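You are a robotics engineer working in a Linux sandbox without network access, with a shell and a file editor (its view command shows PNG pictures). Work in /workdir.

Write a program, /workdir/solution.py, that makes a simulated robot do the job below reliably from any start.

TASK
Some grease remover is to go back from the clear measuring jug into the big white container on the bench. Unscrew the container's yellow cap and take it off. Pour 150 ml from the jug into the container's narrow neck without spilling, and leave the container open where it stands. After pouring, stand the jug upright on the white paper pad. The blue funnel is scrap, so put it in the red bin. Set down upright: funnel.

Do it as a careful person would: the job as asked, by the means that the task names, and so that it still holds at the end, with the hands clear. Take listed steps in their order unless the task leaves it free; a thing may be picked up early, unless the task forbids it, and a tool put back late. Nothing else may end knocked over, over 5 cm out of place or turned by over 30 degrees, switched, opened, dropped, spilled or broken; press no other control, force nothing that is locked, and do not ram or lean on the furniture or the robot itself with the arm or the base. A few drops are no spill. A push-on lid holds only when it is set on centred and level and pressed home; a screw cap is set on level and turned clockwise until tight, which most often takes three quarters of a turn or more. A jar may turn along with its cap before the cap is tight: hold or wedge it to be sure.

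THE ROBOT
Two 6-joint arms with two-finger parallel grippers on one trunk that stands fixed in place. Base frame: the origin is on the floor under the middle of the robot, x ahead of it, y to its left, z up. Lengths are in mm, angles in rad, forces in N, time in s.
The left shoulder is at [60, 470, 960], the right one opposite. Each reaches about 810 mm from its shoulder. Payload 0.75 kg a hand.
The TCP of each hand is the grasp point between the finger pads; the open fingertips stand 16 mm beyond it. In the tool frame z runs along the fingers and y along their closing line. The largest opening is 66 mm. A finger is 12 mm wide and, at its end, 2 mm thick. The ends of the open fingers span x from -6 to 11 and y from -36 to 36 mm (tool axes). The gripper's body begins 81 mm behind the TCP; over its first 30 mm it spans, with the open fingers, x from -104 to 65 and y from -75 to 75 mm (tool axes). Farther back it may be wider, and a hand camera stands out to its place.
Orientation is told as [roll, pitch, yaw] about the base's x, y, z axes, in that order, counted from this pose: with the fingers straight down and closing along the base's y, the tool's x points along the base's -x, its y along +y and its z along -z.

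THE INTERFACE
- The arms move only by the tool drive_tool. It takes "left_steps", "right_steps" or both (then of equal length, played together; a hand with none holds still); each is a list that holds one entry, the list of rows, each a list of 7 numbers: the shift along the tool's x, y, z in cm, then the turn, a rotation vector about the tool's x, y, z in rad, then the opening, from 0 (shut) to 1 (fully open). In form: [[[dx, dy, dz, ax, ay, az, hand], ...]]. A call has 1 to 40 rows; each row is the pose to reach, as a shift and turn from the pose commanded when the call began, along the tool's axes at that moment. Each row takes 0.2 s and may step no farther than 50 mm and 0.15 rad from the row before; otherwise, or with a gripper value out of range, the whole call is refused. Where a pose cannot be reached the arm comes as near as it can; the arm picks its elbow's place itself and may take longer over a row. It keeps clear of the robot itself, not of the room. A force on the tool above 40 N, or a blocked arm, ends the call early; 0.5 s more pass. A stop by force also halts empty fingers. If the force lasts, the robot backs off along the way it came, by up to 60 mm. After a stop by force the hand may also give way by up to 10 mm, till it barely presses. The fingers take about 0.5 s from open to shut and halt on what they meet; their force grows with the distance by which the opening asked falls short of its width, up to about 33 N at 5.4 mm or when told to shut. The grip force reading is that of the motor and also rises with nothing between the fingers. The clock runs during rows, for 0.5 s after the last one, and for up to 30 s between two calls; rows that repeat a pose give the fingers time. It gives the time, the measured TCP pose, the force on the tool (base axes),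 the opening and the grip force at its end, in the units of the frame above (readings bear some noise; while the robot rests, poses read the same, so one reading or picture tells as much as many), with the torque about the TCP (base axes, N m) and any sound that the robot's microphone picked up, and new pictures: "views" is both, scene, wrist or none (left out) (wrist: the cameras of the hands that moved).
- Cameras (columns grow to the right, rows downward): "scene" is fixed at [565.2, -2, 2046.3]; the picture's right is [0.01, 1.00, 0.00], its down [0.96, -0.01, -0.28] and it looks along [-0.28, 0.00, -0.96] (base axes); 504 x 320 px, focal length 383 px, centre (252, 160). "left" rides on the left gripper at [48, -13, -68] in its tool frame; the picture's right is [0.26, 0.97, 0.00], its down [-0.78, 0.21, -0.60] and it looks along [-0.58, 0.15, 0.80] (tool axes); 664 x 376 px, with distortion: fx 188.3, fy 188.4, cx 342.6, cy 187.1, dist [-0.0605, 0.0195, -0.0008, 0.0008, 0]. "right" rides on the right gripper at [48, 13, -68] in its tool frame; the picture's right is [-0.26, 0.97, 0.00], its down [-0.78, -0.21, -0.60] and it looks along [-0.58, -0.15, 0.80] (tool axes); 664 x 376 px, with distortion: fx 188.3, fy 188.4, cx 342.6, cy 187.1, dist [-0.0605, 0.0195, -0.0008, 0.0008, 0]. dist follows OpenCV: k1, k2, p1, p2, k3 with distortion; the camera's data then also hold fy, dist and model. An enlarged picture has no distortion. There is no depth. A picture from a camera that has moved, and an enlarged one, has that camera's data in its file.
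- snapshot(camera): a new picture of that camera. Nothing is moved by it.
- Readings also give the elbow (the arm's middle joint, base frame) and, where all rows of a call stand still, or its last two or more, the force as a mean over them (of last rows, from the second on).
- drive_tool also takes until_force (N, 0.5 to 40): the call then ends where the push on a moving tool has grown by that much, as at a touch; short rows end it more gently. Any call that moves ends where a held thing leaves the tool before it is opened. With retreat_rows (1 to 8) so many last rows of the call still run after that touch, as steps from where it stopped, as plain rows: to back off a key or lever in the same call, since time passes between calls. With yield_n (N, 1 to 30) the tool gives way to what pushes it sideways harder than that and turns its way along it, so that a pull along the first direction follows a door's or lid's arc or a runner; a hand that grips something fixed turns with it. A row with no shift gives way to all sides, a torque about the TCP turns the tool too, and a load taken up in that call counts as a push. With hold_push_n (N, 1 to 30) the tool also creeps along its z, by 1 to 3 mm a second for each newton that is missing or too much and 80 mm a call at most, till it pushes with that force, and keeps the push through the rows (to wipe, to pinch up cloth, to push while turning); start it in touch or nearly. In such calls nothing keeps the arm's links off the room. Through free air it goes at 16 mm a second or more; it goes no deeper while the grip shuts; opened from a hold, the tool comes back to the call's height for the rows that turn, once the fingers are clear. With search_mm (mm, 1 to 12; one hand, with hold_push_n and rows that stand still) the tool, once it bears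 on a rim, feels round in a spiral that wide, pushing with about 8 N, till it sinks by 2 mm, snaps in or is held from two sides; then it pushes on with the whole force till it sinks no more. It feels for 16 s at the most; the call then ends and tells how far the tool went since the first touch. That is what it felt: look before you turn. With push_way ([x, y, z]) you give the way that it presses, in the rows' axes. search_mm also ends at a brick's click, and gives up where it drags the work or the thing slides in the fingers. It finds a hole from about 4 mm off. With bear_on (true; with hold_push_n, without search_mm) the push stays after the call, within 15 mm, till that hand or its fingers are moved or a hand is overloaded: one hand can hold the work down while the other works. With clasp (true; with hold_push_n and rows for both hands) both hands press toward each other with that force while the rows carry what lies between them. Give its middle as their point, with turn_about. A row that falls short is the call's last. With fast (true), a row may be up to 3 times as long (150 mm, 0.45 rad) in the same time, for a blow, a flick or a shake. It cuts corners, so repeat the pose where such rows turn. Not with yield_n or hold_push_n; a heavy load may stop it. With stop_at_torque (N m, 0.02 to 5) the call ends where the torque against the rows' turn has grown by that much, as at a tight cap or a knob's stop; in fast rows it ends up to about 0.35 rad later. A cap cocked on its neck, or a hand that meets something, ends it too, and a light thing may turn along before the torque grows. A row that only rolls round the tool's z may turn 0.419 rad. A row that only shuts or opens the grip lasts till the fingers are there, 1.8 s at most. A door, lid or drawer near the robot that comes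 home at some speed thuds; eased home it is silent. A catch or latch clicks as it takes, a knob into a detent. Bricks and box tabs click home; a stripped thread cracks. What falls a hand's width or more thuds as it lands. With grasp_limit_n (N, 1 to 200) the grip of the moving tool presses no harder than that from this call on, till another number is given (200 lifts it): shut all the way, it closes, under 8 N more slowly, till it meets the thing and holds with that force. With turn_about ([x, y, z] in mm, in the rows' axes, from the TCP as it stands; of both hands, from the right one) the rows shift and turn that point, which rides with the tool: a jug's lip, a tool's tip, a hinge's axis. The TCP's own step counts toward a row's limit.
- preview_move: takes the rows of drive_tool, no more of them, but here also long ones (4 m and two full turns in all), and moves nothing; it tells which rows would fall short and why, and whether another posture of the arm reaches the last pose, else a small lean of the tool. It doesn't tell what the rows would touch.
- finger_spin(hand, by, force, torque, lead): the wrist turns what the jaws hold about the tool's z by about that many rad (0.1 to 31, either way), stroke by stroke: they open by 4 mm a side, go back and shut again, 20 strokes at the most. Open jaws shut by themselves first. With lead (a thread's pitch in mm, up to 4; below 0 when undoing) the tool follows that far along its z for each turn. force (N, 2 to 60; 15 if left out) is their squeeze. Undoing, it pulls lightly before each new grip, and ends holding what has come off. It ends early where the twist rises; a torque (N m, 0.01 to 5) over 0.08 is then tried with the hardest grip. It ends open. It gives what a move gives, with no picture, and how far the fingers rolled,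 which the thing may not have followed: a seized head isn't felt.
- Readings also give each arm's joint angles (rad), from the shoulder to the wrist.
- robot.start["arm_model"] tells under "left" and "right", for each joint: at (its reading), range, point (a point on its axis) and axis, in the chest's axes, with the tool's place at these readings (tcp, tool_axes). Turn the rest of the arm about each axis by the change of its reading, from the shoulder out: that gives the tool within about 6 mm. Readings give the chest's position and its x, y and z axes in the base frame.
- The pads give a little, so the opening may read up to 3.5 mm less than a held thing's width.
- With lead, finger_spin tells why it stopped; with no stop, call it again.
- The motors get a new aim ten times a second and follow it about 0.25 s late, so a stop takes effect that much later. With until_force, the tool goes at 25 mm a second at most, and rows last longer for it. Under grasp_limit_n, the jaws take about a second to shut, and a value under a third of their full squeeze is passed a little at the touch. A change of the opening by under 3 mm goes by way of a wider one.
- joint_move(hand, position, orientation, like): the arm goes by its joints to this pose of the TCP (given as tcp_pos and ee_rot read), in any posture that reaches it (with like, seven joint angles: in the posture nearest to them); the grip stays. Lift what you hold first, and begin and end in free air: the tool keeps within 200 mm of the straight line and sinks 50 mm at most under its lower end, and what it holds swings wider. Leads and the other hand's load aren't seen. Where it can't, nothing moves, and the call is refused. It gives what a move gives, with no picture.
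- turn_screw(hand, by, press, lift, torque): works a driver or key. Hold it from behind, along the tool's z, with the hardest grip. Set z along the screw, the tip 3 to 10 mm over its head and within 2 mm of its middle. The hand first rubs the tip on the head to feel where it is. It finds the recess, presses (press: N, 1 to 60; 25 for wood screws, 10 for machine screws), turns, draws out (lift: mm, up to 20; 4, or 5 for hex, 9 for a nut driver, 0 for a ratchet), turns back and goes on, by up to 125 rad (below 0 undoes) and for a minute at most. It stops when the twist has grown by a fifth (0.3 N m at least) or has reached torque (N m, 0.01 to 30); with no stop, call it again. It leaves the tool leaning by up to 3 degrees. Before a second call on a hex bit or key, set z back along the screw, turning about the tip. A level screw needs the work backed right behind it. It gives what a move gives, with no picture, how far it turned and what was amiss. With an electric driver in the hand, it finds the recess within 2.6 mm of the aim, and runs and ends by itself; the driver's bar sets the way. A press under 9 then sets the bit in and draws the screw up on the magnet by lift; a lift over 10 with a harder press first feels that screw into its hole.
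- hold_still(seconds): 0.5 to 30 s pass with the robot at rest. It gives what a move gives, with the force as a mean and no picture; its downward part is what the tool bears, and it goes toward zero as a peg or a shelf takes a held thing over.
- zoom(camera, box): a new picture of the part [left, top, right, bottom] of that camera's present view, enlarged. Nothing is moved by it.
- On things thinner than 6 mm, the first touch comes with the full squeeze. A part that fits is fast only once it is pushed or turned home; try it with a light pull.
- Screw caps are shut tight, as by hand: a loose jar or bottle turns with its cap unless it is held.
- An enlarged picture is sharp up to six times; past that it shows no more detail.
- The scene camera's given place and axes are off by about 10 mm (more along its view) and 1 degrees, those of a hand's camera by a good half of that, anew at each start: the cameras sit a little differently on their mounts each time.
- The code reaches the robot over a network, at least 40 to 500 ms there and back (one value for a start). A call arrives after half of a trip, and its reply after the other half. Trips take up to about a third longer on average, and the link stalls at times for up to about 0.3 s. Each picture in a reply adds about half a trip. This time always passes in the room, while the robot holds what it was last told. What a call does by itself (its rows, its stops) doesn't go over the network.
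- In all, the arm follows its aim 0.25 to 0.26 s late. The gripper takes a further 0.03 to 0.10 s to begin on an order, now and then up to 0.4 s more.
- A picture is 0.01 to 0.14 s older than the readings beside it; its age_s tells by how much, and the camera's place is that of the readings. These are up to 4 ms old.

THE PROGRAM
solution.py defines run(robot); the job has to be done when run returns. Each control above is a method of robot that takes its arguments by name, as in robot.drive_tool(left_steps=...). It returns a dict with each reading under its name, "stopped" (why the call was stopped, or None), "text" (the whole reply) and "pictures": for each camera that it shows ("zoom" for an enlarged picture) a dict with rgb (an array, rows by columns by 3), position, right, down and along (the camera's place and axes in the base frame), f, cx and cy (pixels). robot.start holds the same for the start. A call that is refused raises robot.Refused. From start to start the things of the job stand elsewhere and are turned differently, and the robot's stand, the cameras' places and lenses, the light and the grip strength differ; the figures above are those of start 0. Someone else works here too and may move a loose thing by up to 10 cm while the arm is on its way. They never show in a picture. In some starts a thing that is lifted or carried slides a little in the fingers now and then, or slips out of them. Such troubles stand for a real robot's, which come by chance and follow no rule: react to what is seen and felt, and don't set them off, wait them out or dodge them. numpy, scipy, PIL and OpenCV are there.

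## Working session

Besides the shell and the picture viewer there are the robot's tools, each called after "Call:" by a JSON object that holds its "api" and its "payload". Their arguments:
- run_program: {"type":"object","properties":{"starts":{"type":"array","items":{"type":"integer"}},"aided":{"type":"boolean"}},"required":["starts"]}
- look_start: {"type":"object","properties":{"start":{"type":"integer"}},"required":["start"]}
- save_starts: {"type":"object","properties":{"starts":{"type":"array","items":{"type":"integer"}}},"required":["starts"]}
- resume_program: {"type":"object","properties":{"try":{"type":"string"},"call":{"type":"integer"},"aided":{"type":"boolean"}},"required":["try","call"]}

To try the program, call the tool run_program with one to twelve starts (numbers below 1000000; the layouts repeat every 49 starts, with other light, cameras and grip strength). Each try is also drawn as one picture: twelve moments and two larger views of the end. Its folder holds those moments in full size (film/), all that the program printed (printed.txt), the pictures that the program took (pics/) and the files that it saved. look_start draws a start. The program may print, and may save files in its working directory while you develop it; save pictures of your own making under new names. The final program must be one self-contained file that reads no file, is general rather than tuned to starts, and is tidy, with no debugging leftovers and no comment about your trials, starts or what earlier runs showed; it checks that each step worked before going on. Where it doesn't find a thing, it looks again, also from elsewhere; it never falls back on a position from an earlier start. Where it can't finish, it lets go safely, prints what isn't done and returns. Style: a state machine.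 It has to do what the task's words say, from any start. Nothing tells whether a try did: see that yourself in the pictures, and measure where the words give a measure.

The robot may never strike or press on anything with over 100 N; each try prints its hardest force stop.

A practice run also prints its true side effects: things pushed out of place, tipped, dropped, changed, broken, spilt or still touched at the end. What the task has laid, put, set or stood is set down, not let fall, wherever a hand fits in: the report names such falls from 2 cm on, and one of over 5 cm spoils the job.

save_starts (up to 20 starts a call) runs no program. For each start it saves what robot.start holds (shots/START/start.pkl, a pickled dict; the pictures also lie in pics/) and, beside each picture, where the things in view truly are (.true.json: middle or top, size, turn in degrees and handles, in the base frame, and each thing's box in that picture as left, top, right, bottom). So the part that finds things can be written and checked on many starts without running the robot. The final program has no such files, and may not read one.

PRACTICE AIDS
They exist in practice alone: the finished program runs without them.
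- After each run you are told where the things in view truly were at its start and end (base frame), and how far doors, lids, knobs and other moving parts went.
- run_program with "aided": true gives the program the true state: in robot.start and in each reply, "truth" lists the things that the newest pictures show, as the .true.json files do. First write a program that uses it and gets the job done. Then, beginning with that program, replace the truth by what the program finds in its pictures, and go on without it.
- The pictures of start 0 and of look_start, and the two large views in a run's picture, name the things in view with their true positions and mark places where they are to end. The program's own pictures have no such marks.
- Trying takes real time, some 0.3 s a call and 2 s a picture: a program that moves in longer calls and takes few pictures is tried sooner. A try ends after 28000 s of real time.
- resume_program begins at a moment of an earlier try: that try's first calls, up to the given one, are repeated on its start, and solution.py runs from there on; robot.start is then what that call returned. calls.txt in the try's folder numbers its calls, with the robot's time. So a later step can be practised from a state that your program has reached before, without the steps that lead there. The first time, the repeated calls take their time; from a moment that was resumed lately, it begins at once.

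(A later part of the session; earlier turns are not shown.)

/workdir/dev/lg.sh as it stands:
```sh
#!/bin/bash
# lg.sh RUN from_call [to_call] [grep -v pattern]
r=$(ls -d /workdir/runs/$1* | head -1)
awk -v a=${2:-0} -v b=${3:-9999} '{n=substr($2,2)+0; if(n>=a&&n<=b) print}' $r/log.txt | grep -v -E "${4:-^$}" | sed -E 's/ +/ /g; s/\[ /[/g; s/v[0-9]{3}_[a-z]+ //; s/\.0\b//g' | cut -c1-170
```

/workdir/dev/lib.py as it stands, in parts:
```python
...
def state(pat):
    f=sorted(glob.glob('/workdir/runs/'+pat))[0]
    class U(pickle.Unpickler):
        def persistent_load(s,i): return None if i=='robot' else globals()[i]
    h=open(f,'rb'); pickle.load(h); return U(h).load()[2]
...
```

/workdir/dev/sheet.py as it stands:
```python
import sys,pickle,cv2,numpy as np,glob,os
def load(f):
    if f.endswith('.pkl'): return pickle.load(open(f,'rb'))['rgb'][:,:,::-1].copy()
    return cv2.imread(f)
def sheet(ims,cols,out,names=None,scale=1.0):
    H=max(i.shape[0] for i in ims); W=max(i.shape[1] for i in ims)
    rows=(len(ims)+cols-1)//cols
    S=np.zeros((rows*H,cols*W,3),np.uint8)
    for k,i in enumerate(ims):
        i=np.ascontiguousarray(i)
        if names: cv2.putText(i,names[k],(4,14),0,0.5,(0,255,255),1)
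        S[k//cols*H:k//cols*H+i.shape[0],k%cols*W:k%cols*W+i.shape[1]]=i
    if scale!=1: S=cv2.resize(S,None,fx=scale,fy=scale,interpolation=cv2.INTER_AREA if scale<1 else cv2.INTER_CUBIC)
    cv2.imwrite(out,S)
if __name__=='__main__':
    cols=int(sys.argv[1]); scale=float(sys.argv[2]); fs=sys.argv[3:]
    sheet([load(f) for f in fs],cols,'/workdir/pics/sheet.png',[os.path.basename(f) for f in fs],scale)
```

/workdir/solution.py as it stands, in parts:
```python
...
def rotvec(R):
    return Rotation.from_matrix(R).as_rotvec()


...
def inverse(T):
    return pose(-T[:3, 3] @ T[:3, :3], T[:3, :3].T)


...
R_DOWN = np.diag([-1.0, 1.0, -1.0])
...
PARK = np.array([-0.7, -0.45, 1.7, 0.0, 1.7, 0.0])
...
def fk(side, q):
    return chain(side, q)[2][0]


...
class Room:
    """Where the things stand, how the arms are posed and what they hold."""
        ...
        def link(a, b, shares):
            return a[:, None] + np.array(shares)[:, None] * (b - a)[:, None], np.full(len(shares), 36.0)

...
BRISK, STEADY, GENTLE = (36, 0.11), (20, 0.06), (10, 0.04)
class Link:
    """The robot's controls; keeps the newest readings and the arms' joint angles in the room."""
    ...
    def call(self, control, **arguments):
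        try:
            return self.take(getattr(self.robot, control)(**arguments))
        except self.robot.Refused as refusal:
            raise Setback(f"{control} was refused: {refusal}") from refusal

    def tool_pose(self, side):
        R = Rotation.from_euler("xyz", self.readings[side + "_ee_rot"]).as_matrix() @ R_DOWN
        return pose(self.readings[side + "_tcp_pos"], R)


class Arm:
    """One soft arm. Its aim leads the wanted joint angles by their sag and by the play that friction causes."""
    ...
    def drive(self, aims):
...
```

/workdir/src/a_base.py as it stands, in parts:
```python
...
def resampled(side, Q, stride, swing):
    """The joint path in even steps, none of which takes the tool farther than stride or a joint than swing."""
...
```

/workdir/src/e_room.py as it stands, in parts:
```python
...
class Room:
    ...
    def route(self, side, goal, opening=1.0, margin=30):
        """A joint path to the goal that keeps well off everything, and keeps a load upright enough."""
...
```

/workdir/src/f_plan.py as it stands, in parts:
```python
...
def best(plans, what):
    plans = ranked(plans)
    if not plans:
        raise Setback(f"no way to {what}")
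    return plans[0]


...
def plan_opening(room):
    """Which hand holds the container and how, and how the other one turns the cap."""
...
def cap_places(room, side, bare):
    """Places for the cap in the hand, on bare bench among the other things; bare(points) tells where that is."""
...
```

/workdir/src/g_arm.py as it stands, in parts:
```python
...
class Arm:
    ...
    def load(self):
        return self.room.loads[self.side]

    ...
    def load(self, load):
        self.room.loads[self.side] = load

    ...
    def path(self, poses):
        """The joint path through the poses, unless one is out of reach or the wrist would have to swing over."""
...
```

```bash
cd /workdir; cat > dev/t1.py <<'E'
exec(open('/workdir/dev/lib.py').read())
np.set_printoptions(precision=2)
for r in sorted(glob.glob('/workdir/runs/032*')):
    out={'left':[], 'right':[]}
    for f in sorted(glob.glob(r+'/v*.pk')):
        d=pickle.load(open(f,'rb'))
        for s in out:
            q=d['joints'][s]; t='%s:%.1f/%.1f'%(f.split('/')[-1][1:4],q[3],q[4])
            if not out[s] or np.sign(q[4])!=out[s][-1][1]: out[s].append((t,np.sign(q[4])))
    print(r[-8:],{s:[a for a,_ in o] for s,o in out.items()})
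a=state('032_start0/state_009_hold*'); p=plan_opening(a.room); Q=resampled('right',a.room.route('right',p.path[0],1.0,50),36,.11); print(len(Q)); print(Q[19:33])
a=state('032_start26/state_073_lay*'); p=best(cap_places(a.room,'right',a.eyes.bare),''); Q=resampled('right',a.room.route('right',p.path[0],a.arms['right'].width/66),20,.06); print(len(Q)); print(Q[:32:2])
E
python3 dev/t1.py
```

```text
2_start0 {'left': ['004:0.0/1.7'], 'right': ['004:0.0/1.7', '025:1.7/-1.1', '087:0.0/1.7', '095:2.6/-1.0', '101:-0.0/1.7', '109:2.6/-1.0', '115:0.0/1.7', '123:2.6/-1.0']}
2_start1 {'left': ['004:0.0/1.7', '013:-1.7/-1.1', '072:0.0/1.7'], 'right': ['004:0.0/1.7', '100:-2.5/-1.1', '111:-1.8/0.4', '214:-0.5/-0.9', '234:0.0/1.7']}
_start26 {'left': ['004:0.0/1.7', '011:-1.8/-1.2', '076:0.0/1.7'], 'right': ['004:0.0/1.7']}
2_start3 {'left': ['004:0.0/1.7', '013:-1.7/-1.0', '069:0.0/1.7', '261:-1.8/-0.9', '296:0.0/1.7'], 'right': ['004:0.0/1.7', '097:2.5/-1.3', '110:1.4/0.6', '221:0.4/-0.6', '241:0.0/1.7']}
_start30 {'left': ['004:0.0/1.7', '011:-1.0/-0.4', '069:0.0/1.7'], 'right': ['004:0.0/1.7', '096:2.5/-1.4', '139:1.5/0.5']}
2_start4 {'left': ['004:0.0/1.7', '011:-1.8/-1.2', '088:0.0/1.7'], 'right': ['004:0.0/1.7', '100:2.5/-1.4', '114:0.6/0.3', '251:0.2/-0.5', '271:-0.0/1.7']}
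2_start5 {'left': ['004:0.0/1.7', '011:-1.8/-1.2', '086:0.0/1.7'], 'right': ['004:0.0/1.7', '094:2.5/-1.0', '107:0.7/0.3', '200:-0.1/-0.6', '225:0.0/1.7']}
2_start7 {'left': ['004:0.0/1.7', '011:-1.8/-1.2', '080:0.0/1.7'], 'right': ['004:0.0/1.7', '088:2.5/-1.5', '100:1.2/0.0', '180:0.8/-0.2']}
36
[[ 0.59 -0.77  2.17  0.38  0.46 -0.73]
 [ 0.68 -0.79  2.2   0.4   0.37 -0.78]
 [ 0.77 -0.82  2.23  0.43  0.28 -0.83]
 [ 0.87 -0.84  2.27  0.46  0.19 -0.88]
 [ 0.97 -0.84  2.29  0.51  0.08 -0.94]
 [ 1.04 -0.77  2.27  0.6  -0.02 -0.96]
 [ 1.1  -0.67  2.23  0.71 -0.12 -0.98]
 [ 1.16 -0.58  2.19  0.81 -0.22 -1.  ]
 [ 1.23 -0.48  2.15  0.92 -0.33 -1.02]
 [ 1.29 -0.39  2.11  1.03 -0.43 -1.04]
 [ 1.35 -0.29  2.07  1.14 -0.53 -1.06]
 [ 1.41 -0.19  2.03  1.24 -0.63 -1.08]
 [ 1.47 -0.1   2.    1.35 -0.73 -1.09]
 [ 1.52 -0.02  1.96  1.44 -0.82 -1.11]]
37
[[ 0.82  0.43  1.13  0.71  0.66 -0.82]
 [ 0.8   0.38  1.21  0.84  0.55 -0.9 ]
 [ 0.77  0.34  1.3   0.96  0.44 -0.97]
 [ 0.75  0.3   1.38  1.08  0.34 -1.04]
 [ 0.73  0.25  1.46  1.19  0.24 -1.11]
 [ 0.7   0.21  1.53  1.3   0.14 -1.17]
 [ 0.68  0.17  1.6   1.4   0.05 -1.23]
 [ 0.66  0.14  1.67  1.51 -0.04 -1.29]
 [ 0.64  0.1   1.74  1.6  -0.12 -1.35]
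 [ 0.62  0.06  1.81  1.7  -0.21 -1.41]
 [ 0.6   0.03  1.87  1.79 -0.29 -1.46]
 [ 0.58 -0.    1.93  1.88 -0.37 -1.51]
 [ 0.57 -0.03  1.99  1.97 -0.44 -1.57]
 [ 0.55 -0.07  2.05  2.06 -0.52 -1.62]
 [ 0.53 -0.1   2.11  2.14 -0.59 -1.67]
 [ 0.51 -0.13  2.17  2.22 -0.66 -1.72]]
```

```bash
cd /workdir; cat src/*.py > solution.py; cat >> solution.py <<'E'

def run(robot):
    np.set_printoptions(precision=3, suppress=True, linewidth=200)
    room = Room(); link = Link(robot, room); arm = Arm(link, "right")
    def jm(q):
        q = np.array(q, float); T = fk("right", q); t = link.readings["clock"]; q0 = arm.q
        try:
            r = link.call("joint_move", hand="right", position=T[:3, 3].tolist(), orientation=Rotation.from_matrix(T[:3, :3] @ R_DOWN).as_euler("xyz").tolist(), like=np.insert(q, 2, 0).tolist())
        except Setback as e:
            print("refused", e); return
        arm.command, arm.aim, arm.goal = T, q, q
        D = inverse(arm.pose) @ link.tool_pose("right")
        print("jm dq %.2f dt %.1f err" % (np.abs(q - q0).max(), r["clock"] - t), arm.q - q, r["stopped"], "fk", D[:3, 3], rotvec(D[:3, :3]), [l for l in r["text"].split("\n") if "hand" in l or "joint_move" in l or "posture" in l])
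    def rows(*qs, pace=STEADY):
        Q = resampled("right", np.array([arm.aim, *qs], float), *pace)[1:]
        try: arm.drive(Q)
        except Setback as e: print(e)
        print("rows", len(Q), "min", np.abs(Q[:, 4]).min().round(3), "err", arm.q - Q[-1], [l for l in link.readings["text"].split("\n") if "hand" in l])
    jm(PARK)
    A = np.array([0.3, -0.2, 1.6, 1.3, 0.2, -1.0])
    jm(A)
    jm(A * [1, 1, 1, 1, -1, 1])
    jm(A * [1, 1, 1, 1, 0.5, 1] + [0, 0, 0, .3, 0, -.3])
    jm(A * [1, 1, 1, 1, 0.1, 1])
    jm(A)
    for k in range(6):
        B = A + [0.1, 0.1, -0.1, 0.4, -0.4 - 0.013 * k, -0.3]
        rows(B); rows(A, pace=(BRISK, GENTLE)[k % 2])
    for k in range(3):
        B = A + [0.05, 0.0, 0, 0.6 * k, -0.19, -0.3]
        rows(B); rows(B + [0, 0, 0, 1.0, 0.02, -1.0]); rows(A)
E
```

```text
(no output)
```

Call:
{"api": "run_program", "payload": {"starts": [0], "aided": true}}

```text
start 0: the program ran to its end; ended at 64 s after 27 calls; force stops 0; side effects: none; picture: runs/033_start0/film.png
truly, at the start (base frame, mm): grease remover container middle [353.0, 58.0, 941.0], turned -164.0 degrees; measuring jug middle [339.0, -191.0, 872.0], turned -72.0 degrees; inspection pad middle [527.0, -143.0, 804.0], turned -30.0 degrees; funnel middle [514.0, 403.0, 862.0], turned 168.0 degrees; reject bin top [555.0, 90.0, 804.0], turned 0.0 degrees; lid middle [353.0, 58.0, 1075.0], turned -165.0 degrees
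truly, at the end (base frame, mm): grease remover container middle [353.0, 58.0, 941.0], turned -164.0 degrees; measuring jug middle [339.0, -191.0, 872.0], turned -72.0 degrees; inspection pad middle [527.0, -143.0, 804.0], turned -30.0 degrees; funnel middle [514.0, 403.0, 862.0], turned 168.0 degrees; reject bin top [555.0, 90.0, 804.0], turned 0.0 degrees; lid middle [353.0, 58.0, 1075.0], turned -165.0 degrees
jm dq 0.70 dt 1.6 err [-0.002  0.024 -0.002  0.003  0.007 -0.003] None fk [-0.025  0.346  0.198] [-0.002 -0.001 -0.001] []
jm dq 1.51 dt 2.7 err [-0.002 -0.001  0.013 -0.024  0.002  0.017] None fk [0.455 0.101 0.334] [0.    0.    0.002] []
jm dq 0.40 dt 1.4 err [ 0.     0.001  0.011  0.021  0.012 -0.021] None fk [-0.452 -0.304  0.044] [ 0.002 -0.001  0.   ] []
jm dq 0.29 dt 1.3 err [ 0.     0.001  0.009 -0.071 -0.004  0.064] None fk [-0.135 -0.304 -0.078] [ 0.002 -0.001  0.001] []
jm dq 0.24 dt 1.3 err [-0.002  0.001  0.009  0.171  0.008 -0.173] None fk [ 0.386  0.474 -0.073] [-0.001  0.     0.001] []
jm dq 0.17 dt 1.2 err [-0.002  0.001  0.009  0.002 -0.005 -0.002] None fk [0.009 0.545 0.085] [-0.002 -0.     0.003] []
rows 7 min 0.029 err [-0.004 -0.001  0.017 -0.009  0.008  0.01 ] []
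rows 4 min 0.0 err [ 0.005  0.034  0.     0.011 -0.01  -0.009] []
rows 7 min 0.023 err [-0.002  0.002  0.013 -0.019  0.002  0.019] []
rows 11 min 0.012 err [ 0.005  0.032  0.002 -0.01  -0.006  0.007] []
rows 8 min 0.013 err [-0.004 -0.003  0.018 -0.014  0.006  0.019] []
rows 4 min 0.013 err [ 0.007  0.032 -0.001 -0.035 -0.012  0.037] []
rows 8 min 0.02 err [-0.006  0.001  0.013  0.007  0.005 -0.009] []
rows 11 min 0.0 err [ 0.002  0.034 -0.001 -0.026 -0.001  0.024] []
rows 8 min 0.026 err [-0.006 -0.001  0.015  0.007  0.011 -0.006] []
rows 5 min 0.019 err [ 0.002  0.036 -0.003 -0.026 -0.003  0.028] []
rows 8 min 0.026 err [-0.004 -0.001  0.018 -0.021  0.008  0.021] []
rows 12 min 0.006 err [ 0.007  0.034 -0.001 -0.035 -0.012  0.033] []
rows 6 min 0.01 err [-0.001  0.032  0.004 -0.077  0.006  0.08 ] []
the right arm did not get through: None
rows 10 min 0.012 err [ 0.001  0.031  0.    -0.956 -0.006  0.956] []
rows 6 min 0.053 err [ 0.002  0.001  0.002  0.124 -0.013 -0.133] []
rows 6 min 0.01 err [-0.011  0.001 -0.001  0.282  0.021 -0.29 ] []
rows 10 min 0.012 err [-0.01  -0.002  0.    -0.226  0.01   0.225] []
rows 15 min 0.041 err [-0.002 -0.004  0.007  0.126 -0.008 -0.122] []
rows 16 min 0.01 err [-0.008 -0.006  0.002  0.174  0.025 -0.177] []
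the right arm did not get through: None
rows 10 min 0.012 err [-0.01  -0.006  0.004 -0.568  0.012  0.565] []
rows 16 min 0.052 err [ 0.007 -0.008  0.006  0.042 -0.02  -0.037] []
```

```bash
cd /workdir; dev/lg.sh 032_start0 90 97 "examine"| tail -7; dev/lg.sh 032_start26 118 134 "examine" | tail -12; dev/lg.sh 032_start30 102 106 examine;  dev/lg.sh 032_start30 134 140 examine; python3 dev/sheet.py 4 0.55 runs/032_start0/v09*gauge.jpg runs/032_start26/v1[23]*{neck,jug}.jpg runs/032_start30/v10[56]*neck.jpg runs/032_start30/v1{39,40}*.jpg 2>&1 | tail -1
```

```text
 173.9 #92 STATE take_jug cpu 34 real 463
 190.7 #94 mv right [246. -282. 1015.] err [0.1 -0. 0. ] 0.8deg w 33.5 F [7.6, 10.4, 1.1] bend 2.20
 190.7 #95 gauge 0.70 ml 303.2 d [10.68 -10.22 3.78] (345 -181 804 y-74 t2.5) jug=[339, -191, 872] y-72 t0
 197.5 #96 mv right [303. -293. 929.] err [2. -0.4 3.3] 0.8deg w 33.5 F [0.1, -0.4, 8.1] bend 2.57
 197.5 #97 gauge 0.28 ml 299.2 d [-10.52 10.66 -0.5 ] (332 -168 803 y-73 t0.6) jug=[339, -191, 872] y-72 t0
 197.5 #97 SETBACK the jug is not where it was
 197.5 #97 STATE survey cpu 38 real 501
 229.3 #127 grip right [497. -272. 885.] err [0.7 1.4 -1. ] 0.4deg w 6.9 F [-8.3, -2.3, 2] bend 2.11
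 231.5 #128 mv right [498. -278. 938.] err [1.2 -3.9 -8.4] 2.1deg w 6.4 F [3.1, 1.5, -17.2] bend 2.11
 231.5 #128 STATE choose cpu 43 real 612
 231.5 #128 STATE pour cpu 43 real 612
 231.5 #128 plan pour right 17
 236.6 #129 mv left [547. 256. 1138.] err [-1.9 -9.3 -8.1] 1.6deg w 45.3 F [-19.3, 2.2, -6.2] bend 1.07
 236.6 #131 neck 0.51 (array([-19. , 13.27, -3.15]), array([-1.24, -8.76])) container=[440, 57, 941] y93 t0
 243.1 #132 mv right [627. -83. 1146.] err [0.2 -1.7 -5.4] 1.2deg w 6.4 F [-20.6, -10.9, -4.3] bend 0.94
 243.1 #133 neck 0.49 (array([-20.79, 9.69, -2.42]), array([-1.24, -8.76])) container=[440, 57, 941] y93 t0
 243.1 #134 JUG 0.10 ml -1 (305.5) tilt 24.83 head -613 roll -0.7 lip [-57.2 -0.1 56.4] jug=[576, -47, 1115] y-43 t15
 243.1 #134 SETBACK the jug does not show in the hand
 243.1 #134 STATE survey cpu 49 real 648
 211.1 #102 grip right [355. -351. 896.] err [1.7 2.2 -0.1] 1.0deg w 5.2 F [-3.2, -1.7, 4] bend 2.45
 213.7 #103 mv right [352. -354. 951.] err [-1.3 -0.5 -5.2] 2.5deg w 5.2 F [-0.5, -2.1, -17.1] bend 2.46
 213.7 #103 STATE choose cpu 35 real 506
 213.7 #103 STATE pour cpu 35 real 506
 213.7 #103 plan pour right 4
 219.5 #104 mv left [449. 211. 1133.] err [-1.7 -5.3 -12.4] 2.8deg w 45.8 F [-14.3, 2.9, -3.3] bend 1.30
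 219.5 #106 neck 0.24 False container=[356, 22, 941] y125 t0
 219.5 #106 SETBACK the neck is not where it was
 219.5 #106 STATE survey cpu 36 real 531
 281.3 #134 mv left [445. 209. 1143.] err [-5.3 -6.7 -3.1] 1.4deg w 45.8 F [-14.5, 2.5, -4.2] bend 1.30
 281.3 #136 neck 0.53 (array([-38.56, -7.47, 18.63]), array([-1.57, -1.07])) container=[356, 22, 941] y125 t0
 292.6 #138 mv right [561. -84. 1129.] err [0.4 7. -21.9] 2.5deg w 5.2 F [-15.9, -9, -6.4] bend 1.21
 292.6 #139 neck 0.44 (array([-40.52, -16.01, 19.95]), array([-1.57, -1.07])) container=[356, 22, 941] y125 t0
 292.6 #140 JUG 0.06 ml -1 (305.2) tilt 23.42 head -632 roll -2.4 lip [-52.4 -5.3 44.9] jug=[498, -62, 1089] y-33 t15
 292.6 #140 SETBACK the jug does not show in the hand
```

View /workdir/pics/sheet.png

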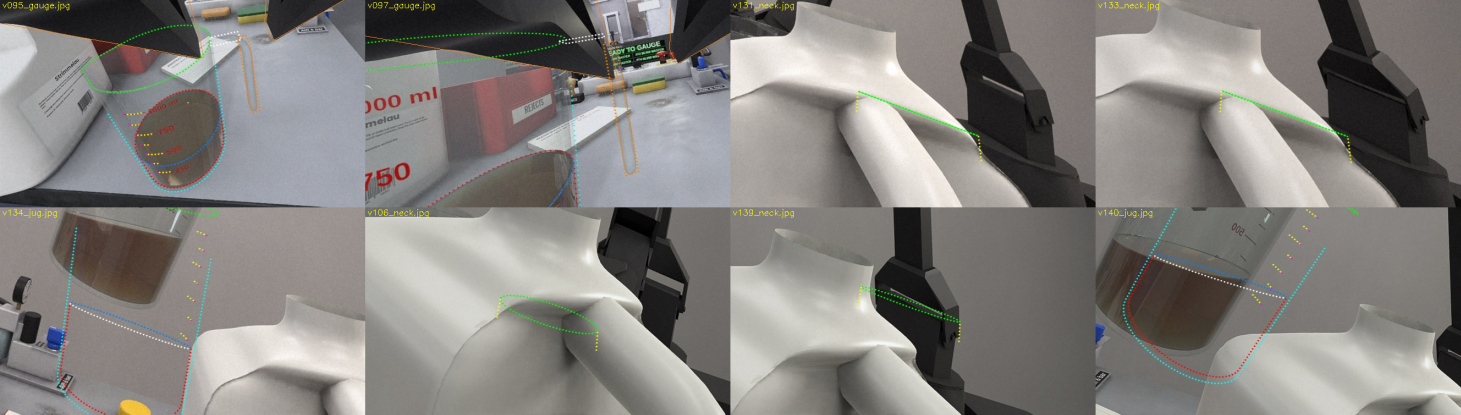

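```bash
cd /workdir; dev/lg.sh 032_start7 103 208 "examine|STATE" | cut -c1-135 | awk 'NR<=62'; python3 dev/sheet.py 5 0.44 $(ls runs/032_start7/v{10,12,14,15,16,17,18}*jug.jpg | grep -v "v10[3-9]" | awk 'NR%2==1' | head -15)
```

```text
 212.5 #103 mv left [247. 630. 1153.] err [-0.9 1.8 -2.1] 0.7deg w 45.3 F [8.6, 5.5, 10.3] bend 1.51
 223 #114 mv left [378. 292. 1191.] err [-2.1 -3.8 -0.5] 0.9deg w 45.3 F [-12.8, 6.5, -15.1] bend 0.93
 229 #121 mv left [245. 627. 1156.] err [-2.9 -1.2 1. ] 0.6deg w 45.3 F [7.8, 5.5, 9.9] bend 1.51
 229 #121 plan pour right 2.9
 235.1 #122 mv left [461. 216. 1140.] err [1.6 -3.9 -6. ] 0.9deg w 45.3 F [-18.5, 2.7, -5] bend 1.04
 235.1 #124 neck 0.96 (array([-9.66, 3.84, 20.96]), array([-7.61, -9.21])) container=[313, 49, 941] y90 t0
 239.3 #125 mv right [533. -63. 1160.] err [2.8 0.2 8.4] 1.8deg w 8.7 F [-17.6, -7, -7.7] bend 1.18
 239.3 #126 neck 0.96 (array([-10.08, 2.46, 21.88]), array([-7.61, -9.21])) container=[313, 49, 941] y90 t0
 239.3 #127 JUG 0.32 ml -1 (298.5) tilt 25.31 head -613 roll 1.2 lip [-59.1 -2.5 69.1] jug=[479, -23, 1120] y-40 t21
 239.3 #127 SETBACK the jug does not show in the hand
 250.1 #128 mv left [247. 628. 1153.] err [-0.9 -0.2 -1.2] 0.9deg w 45.3 F [7.6, 6.9, 7.6] bend 1.52
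 264.6 #143 mv left [378. 293. 1192.] err [-2. -2. 0.6] 0.9deg w 45.3 F [-11.9, 7.3, -16.1] bend 0.92
 270.2 #149 mv left [244. 628. 1152.] err [-4.4 -0.5 -2.3] 0.6deg w 45.3 F [7, 4.9, 9.9] bend 1.53
 270.2 #149 plan pour right 2.9
 276.3 #150 mv left [459. 218. 1143.] err [-0.3 -2.5 -2.6] 1.0deg w 45.3 F [-18.9, 1.9, -5.8] bend 1.04
 276.3 #152 neck 0.95 (array([-9.94, 2.64, 21.83]), array([-8.32, -10.1 ])) container=[313, 49, 941] y90 t0
 279 #153 mv right [532. -64. 1139.] err [1.6 -0.2 -12.3] 1.2deg w 8.7 F [16.8, 11.3, -4.3] bend 1.21
 279 #154 neck 0.94 (array([-9.83, 2.92, 22. ]), array([-8.32, -10.1 ])) container=[313, 49, 941] y90 t0
 279 #155 JUG 0.51 ml 267.6 (298.5) tilt 23.16 head -642 roll -11.8 lip [-74.9 -48.2 57.8] jug=[475, -25, 1099] y-38 t19
 284.2 #156 mv right [500. -86. 1159.] err [-3.4 -3.9 6.7] 1.8deg w 8.7 F [17.3, 12.4, -3.9] bend 1.45
 284.2 #157 JUG 0.53 ml 243.7 (267.6) tilt 22.54 head -682 roll -0.6 lip [-59.6 3.3 74.7] jug=[447, -49, 1110] y-36 t27
 286.1 #158 mv right [495. -80. 1166.] err [-3.4 0.5 12.7] 1.1deg w 8.7 F [3, 2.1, 2.5] bend 1.45
 286.1 #159 JUG 0.54 ml 180.8 (243.7) tilt 24.41 head -680 roll 0.5 lip [-54.5 2.2 71.6] jug=[444, -44, 1112] y-36 t30
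 286.1 #160 JUG 0.52 ml 182.5 (180.8) tilt 24.40 head -743 roll 0.3 lip [-54.6 3. 71.3] jug=[444, -44, 1112] y-36 t30
 288.9 #161 mv right [482. -68. 1160.] err [3.7 1. -13. ] 1.3deg w 8.7 F [17.3, 11.9, -2.9] bend 1.49
 288.9 #162 JUG 0.49 ml 175.7 (181.7) tilt 32.12 head -631 roll 1.3 lip [-40.3 -1. 42.9] jug=[437, -37, 1098] y-36 t36
 291.5 #163 mv right [461. -50. 1190.] err [-0.5 0.8 0.1] 0.6deg w 8.7 F [8, 4.5, -9] bend 1.42
 291.5 #164 JUG 0.55 ml 169.1 (181.7) tilt 42.54 head -454 roll 0.1 lip [-25.7 -0.8 43.3] jug=[425, -28, 1119] y-34 t46
 293.9 #165 mv right [431. -39. 1203.] err [0.6 0.9 0.1] 0.4deg w 8.7 F [14.7, 13.7, -4.3] bend 1.46
 293.9 #166 JUG 0.46 ml 166.3 (181.7) tilt 51.92 head -249 roll 1 lip [-10.3 2.2 33.6] jug=[406, -22, 1126] y-37 t54
 296.3 #167 mv right [412. -21. 1220.] err [-0.6 -0.4 0.1] 0.2deg w 8.4 F [3.8, 2.3, -5.8] bend 1.40
 296.3 #168 JUG 0.51 ml 205.3 (181.7) tilt 60.27 head -64 roll -3.6 lip [-0.9 2.9 31.4] jug=[397, -10, 1142] y-37 t63
 296.3 #169 neck 0.91 (array([-9.46, 3.23, 22.18]), array([-8.32, -10.1 ])) container=[313, 49, 941] y90 t0
 296.3 #170 JUG 0.54 ml 145.3 (181.7) tilt 60.26 head -64 roll -3.4 lip [-0.5 2.3 34.2] jug=[397, -10, 1144] y-37 t63
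 300.9 #171 mv right [411. -21. 1224.] err [-1.6 0.5 4.2] 0.7deg w 8.7 F [5.3, 4.8, -5] bend 1.39
 300.9 #172 JUG 0.51 ml 179.1 (181.7) tilt 61.67 head -37 roll -3.9 lip [-3.5 3.5 32.1] jug=[399, -12, 1145] y-38 t65
 302.3 #173 mv right [412. -21. 1224.] err [-1. 0.8 0.6] 0.5deg w 8.4 F [6.9, 8.2, -4.4] bend 1.39
 302.3 #174 JUG 0.53 ml 148.1 (181.7) tilt 60.62 head -57 roll -3.4 lip [-2.6 1. 34.7] jug=[398, -11, 1146] y-39 t63
 303.7 #175 mv right [412. -22. 1226.] err [0.6 -0.9 2.9] 0.6deg w 8.4 F [8.2, 7.7, -5.1] bend 1.39
 303.7 #176 JUG 0.53 ml 188 (181.7) tilt 61.19 head -46 roll -4.1 lip [-3.7 2.3 34.4] jug=[399, -12, 1147] y-39 t64
 305 #177 mv right [412. -22. 1225.] err [-0.1 0.1 0.2] 0.3deg w 8.4 F [6.3, 8.5, -5] bend 1.39
 305 #178 JUG 0.55 ml 183.6 (181.7) tilt 61.60 head -38 roll -4.6 lip [-4.7 3.1 34.4] jug=[399, -12, 1147] y-39 t64
 307.7 #179 mv right [399. -35. 1210.] err [0.3 2. -8.2] 1.3deg w 8.4 F [13.6, 13.4, -0.7] bend 1.54
 307.7 #180 JUG 0.60 ml 114.7 (181.7) tilt 63.23 head -8 roll -2.2 lip [0.8 3.7 23.9] jug=[389, -18, 1136] y-52 t65
 309.3 #181 mv right [403. -41. 1213.] err [-1.1 -1.6 0.1] 1.0deg w 8.4 F [11.5, 12.6, -1.7] bend 1.54
 310.5 #182 mv right [407. -45. 1208.] err [-0.1 0. 0.3] 1.0deg w 8.4 F [7.3, 10.7, -4.8] bend 1.54
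 311.8 #183 grip right [407. -46. 1208.] err [0. -0.5 0.2] 0.8deg w 8.4 F [6.8, 9.2, -6] bend 1.54
 317.5 #184 mv right [502. -106. 1160.] err [10.3 -13.5 2. ] 3.4deg w 8.4 F [-11.8, -9.9, -3.3] bend 1.51
 317.5 #184 SETBACK the lip does not come to rest over the neck
 323.4 #185 mv left [246. 628. 1151.] err [-2.2 -0.6 -3.7] 0.7deg w 45.3 F [7.3, 4.9, 11.3] bend 1.53
 333.4 #195 mv left [377. 292. 1194.] err [-2.4 -3.8 3. ] 0.9deg w 45.3 F [-12.6, 6.9, -14.3] bend 0.91
 339 #201 mv left [245. 630. 1151.] err [-3.4 2. -3.8] 0.9deg w 45.3 F [7.8, 5.8, 11] bend 1.53
 339 #201 plan pour right 4.2
 344.9 #202 mv left [441. 224. 1143.] err [-2.8 -5.5 -2.6] 1.2deg w 45.3 F [-16.6, 1.9, -5.9] bend 1.18
 344.9 #204 neck 0.80 (array([13.46, 36.95, 26.04]), array([-0.64, 2.25])) container=[313, 49, 941] y90 t0
 348.4 #205 mv right [499. -117. 1160.] err [12.2 16.9 1.7] 10.5deg w 8.4 F [13.5, 12.2, -4.3] bend 1.53
 348.4 #206 neck 0.80 (array([13.51, 37.55, 26.4 ]), array([-0.64, 2.25])) container=[313, 49, 941] y90 t0
 348.4 #207 JUG 0.77 ml 213.4 (181.7) tilt 23.98 head -748 roll 9.2 lip [-77.2 17. 77.8] jug=[447, -62, 1120] y-49 t24
 352.9 #208 SETBACK the right arm did not get through: Nonels: cannot access 'runs/032_start7/v14*jug.jpg': No such file or directory
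```

View /workdir/pics/sheet.png

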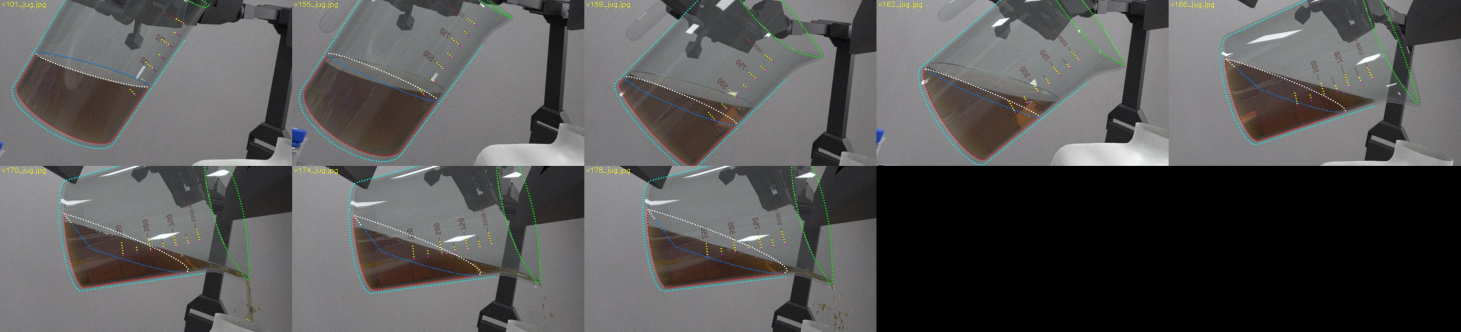

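```bash
cd /workdir; for s in 1 3 4 5; do echo == $s; grep -E " neck " runs/032_start$s/log.txt | sed -E 's/ +/ /g; s/array//g' | cut -c1-75 | head -1; grep -E "JUG" runs/032_start$s/log.txt | awk '{printf "%s/%s/%.0f ", $4,$6,$9} END{print ""}'; done; dev/lg.sh 032_start4 128 200 "mv|STATE" | cut -c1-125 | awk 'NR%3==0'; python3 dev/sheet.py 4 0.5 $(for s in 1 3 4 5; do ls runs/032_start$s/v*neck.jpg | head -1; done)  $(for s in 1 3 4 5; do ls runs/032_start$s/v*_jug.jpg | tail -22 | head -1; done)
```

```text
== 1
 215.4 #109 neck 0.97 (([-6.43, 7.43, 20.25]), ([-1.11, 3.66])) v109_neck c
0.73/305.0/23 0.78/307.2/24 0.67/304.7/24 0.77/307.7/24 0.76/307.1/31 0.73/306.9/40 0.74/309.2/48 0.69/297.9/54 0.72/293.3/54 0.72/299.8/56 0.67/298.9/57 0.68/299.6/58 0.68/293.2/59 0.64/294.1/60 0.66/278.6/61 0.71/270.0/61 0.65/262.7/62 0.66/251.4/62 0.68/242.2/63 0.65/228.9/63 0.70/223.9/64 0.68/222.0/64 0.66/215.6/63 0.66/214.1/64 0.67/222.4/64 0.73/210.1/64 0.68/200.3/65 0.74/203.0/65 0.69/200.5/65 0.70/193.0/66 0.70/187.7/65 0.71/180.9/66 0.70/181.3/66 0.70/179.4/66 0.73/176.8/66 0.69/174.1/67 0.72/171.0/67 0.67/172.7/67 0.68/170.3/67 0.70/168.1/67 0.68/165.8/67 0.70/158.6/67 0.70/163.0/68 0.66/159.8/68 0.74/156.7/68 0.68/150.6/68 0.81/161.2/25 0.82/161.1/24 0.78/158.5/24 0.81/160.9/24 
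== 3
 211.8 #107 neck 0.93 (([ 1.13, 9.25, 10.14]), ([-1.9 , 1.87])) v107_neck c
0.80/302.0/17 0.77/306.4/23 0.77/305.7/25 0.79/306.4/24 0.79/307.4/32 0.70/300.7/39 0.68/298.2/47 0.57/284.5/55 0.57/285.1/54 0.65/286.7/55 0.63/291.4/56 0.61/287.5/57 0.60/287.3/58 0.62/291.0/59 0.59/280.9/60 0.64/275.9/62 0.64/271.4/62 0.64/262.7/62 0.69/257.3/62 0.66/252.7/62 0.68/246.0/63 0.64/245.7/63 0.65/239.0/63 0.58/238.8/64 0.66/225.1/64 0.71/227.5/64 0.67/216.0/64 0.69/218.5/64 0.68/213.9/65 0.70/209.1/65 0.73/200.6/65 0.66/194.9/65 0.71/189.1/66 0.67/186.1/66 0.67/177.2/66 0.70/172.0/67 0.70/179.1/67 0.69/173.1/66 0.70/173.2/68 0.70/165.7/66 0.66/164.6/67 0.72/165.6/67 0.69/167.6/68 0.72/165.1/67 0.70/160.8/68 0.67/157.3/68 0.72/156.4/68 0.68/154.1/68 0.69/153.4/69 0.68/147.2/68 0.81/158.4/24 0.77/155.0/24 0.84/152.1/24 0.84/157.1/24 
== 4
 200.2 #112 neck 0.99 (([-1.45, 3.46, 17.26]), ([-2.3 , 3.76])) v112_neck c
0.65/301.7/24 0.70/318.0/24 0.81/305.0/23 0.81/306.7/23 0.66/313.0/32 0.65/308.8/40 0.72/311.5/47 0.73/298.6/54 0.69/296.7/54 0.69/299.5/55 0.69/296.2/55 0.65/295.9/55 0.68/301.4/56 0.63/296.6/57 0.74/297.9/58 0.74/296.6/60 0.62/290.3/61 0.61/284.8/61 0.65/278.1/62 0.66/276.5/61 0.62/277.6/62 0.65/294.8/62 0.63/252.2/61 0.63/247.5/62 0.62/269.4/63 0.63/243.9/62 0.66/243.5/63 0.62/236.5/63 0.65/242.5/63 0.62/231.8/63 0.66/238.2/63 0.65/233.6/63 0.72/214.3/64 0.69/217.3/64 0.62/220.8/65 0.65/203.6/64 0.64/210.8/65 0.68/194.1/65 0.68/208.2/65 0.64/207.7/65 0.68/207.3/65 0.70/195.1/65 0.65/194.7/66 0.64/199.0/66 0.69/173.5/65 0.69/193.6/66 0.71/185.9/66 0.65/176.1/67 0.70/179.1/67 0.70/168.4/66 0.66/179.8/67 0.61/173.0/67 0.69/171.0/67 0.64/165.0/67 0.68/179.3/68 0.66/164.8/67 0.68/158.3/68 0.69/156.2/68 0.66/159.4/68 0.66/159.4/68 0.69/153.1/68 0.64/154.2/68 0.67/151.7/69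 0.85/157.1/24 0.87/157.7/24 0.81/154.3/24 0.84/157.2/24 
== 5
 226.7 #105 neck 0.86 (([-7.4 , 12.98, 0.54]), ([-1.47, 0.1 ])) v105_neck c
0.68/306.0/22 0.65/304.5/24 0.69/306.2/25 0.71/306.6/24 0.58/299.5/32 0.67/306.8/39 0.64/308.3/47 0.60/296.1/55 0.61/275.0/55 0.59/294.2/55 0.56/287.3/56 0.62/298.7/55 0.58/293.4/56 0.64/295.3/57 0.60/290.6/58 0.60/293.7/60 0.60/289.4/60 0.61/288.7/61 0.61/281.4/62 0.62/271.1/62 0.62/263.2/63 0.63/263.6/62 0.64/245.3/63 0.61/237.0/64 0.58/243.6/64 0.60/221.1/64 0.62/222.7/65 0.59/214.9/65 0.64/206.9/65 0.66/197.2/66 0.62/190.1/66 0.66/180.5/67 0.67/173.1/67 0.66/171.1/68 0.64/168.7/67 0.66/164.2/67 0.67/160.1/68 0.63/160.2/68 0.64/160.4/68 0.70/155.5/68 0.74/150.2/68 0.71/147.0/26 0.81/160.1/24 0.79/156.8/24 0.80/160.0/24 
 221.7 #130 JUG 0.69 ml 296.7 (305.8) tilt 54.24 head -70 roll 1.5 lip [0.2 1.4 36.4] jug=[382, 48, 1134] y-29 t54
 225.9 #136 JUG 0.65 ml 295.9 (305.8) tilt 55.12 head -50 roll 0.5 lip [-4.9 2.6 34. ] jug=[384, 43, 1132] y-29 t55
 229.7 #142 JUG 0.74 ml 297.9 (304.5) tilt 58.32 head 19 roll 1 lip [-1.8 -3. 29.8] jug=[383, 50, 1134] y-29 t58
 233.2 #148 JUG 0.61 ml 284.8 (290.3) tilt 60.56 head 50 roll 0.8 lip [0.3 -1.4 32.6] jug=[379, 52, 1141] y-27 t60
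 236.5 #154 JUG 0.62 ml 277.6 (276.5) tilt 61.51 head 55 roll 1.1 lip [-1.5 -2.3 33.1] jug=[382, 52, 1143] y-28 t61
 239.9 #160 JUG 0.63 ml 247.5 (270.9) tilt 62.18 head 62 roll 1.2 lip [-2.7 -2.3 32.4] jug=[382, 51, 1144] y-28 t62
 243.1 #166 JUG 0.66 ml 243.5 (254) tilt 62.61 head 53 roll 0.4 lip [-2.4 0.5 29.2] jug=[381, 50, 1141] y-26 t62
 246.5 #172 JUG 0.62 ml 231.8 (240.5) tilt 63.23 head 51 roll 1.2 lip [-4. -2.1 31.4] jug=[383, 51, 1144] y-27 t63
 249.9 #178 JUG 0.72 ml 214.3 (233.6) tilt 63.79 head 54 roll 0.8 lip [-2.6 -0.2 29.6] jug=[381, 53, 1144] y-26 t63
 253.2 #184 JUG 0.65 ml 203.6 (220.8) tilt 63.82 head 42 roll 1 lip [-0.6 -0.1 30.2] jug=[380, 54, 1144] y-26 t63
 256.6 #190 JUG 0.68 ml 208.2 (205.4) tilt 64.76 head 43 roll 1.5 lip [-0.1 -0.5 30.6] jug=[380, 57, 1146] y-26 t64
 260.1 #196 JUG 0.70 ml 195.1 (207.3) tilt 65.11 head 50 roll 1.5 lip [-1.6 -0.9 29.8] jug=[381, 56, 1146] y-26 t65
```

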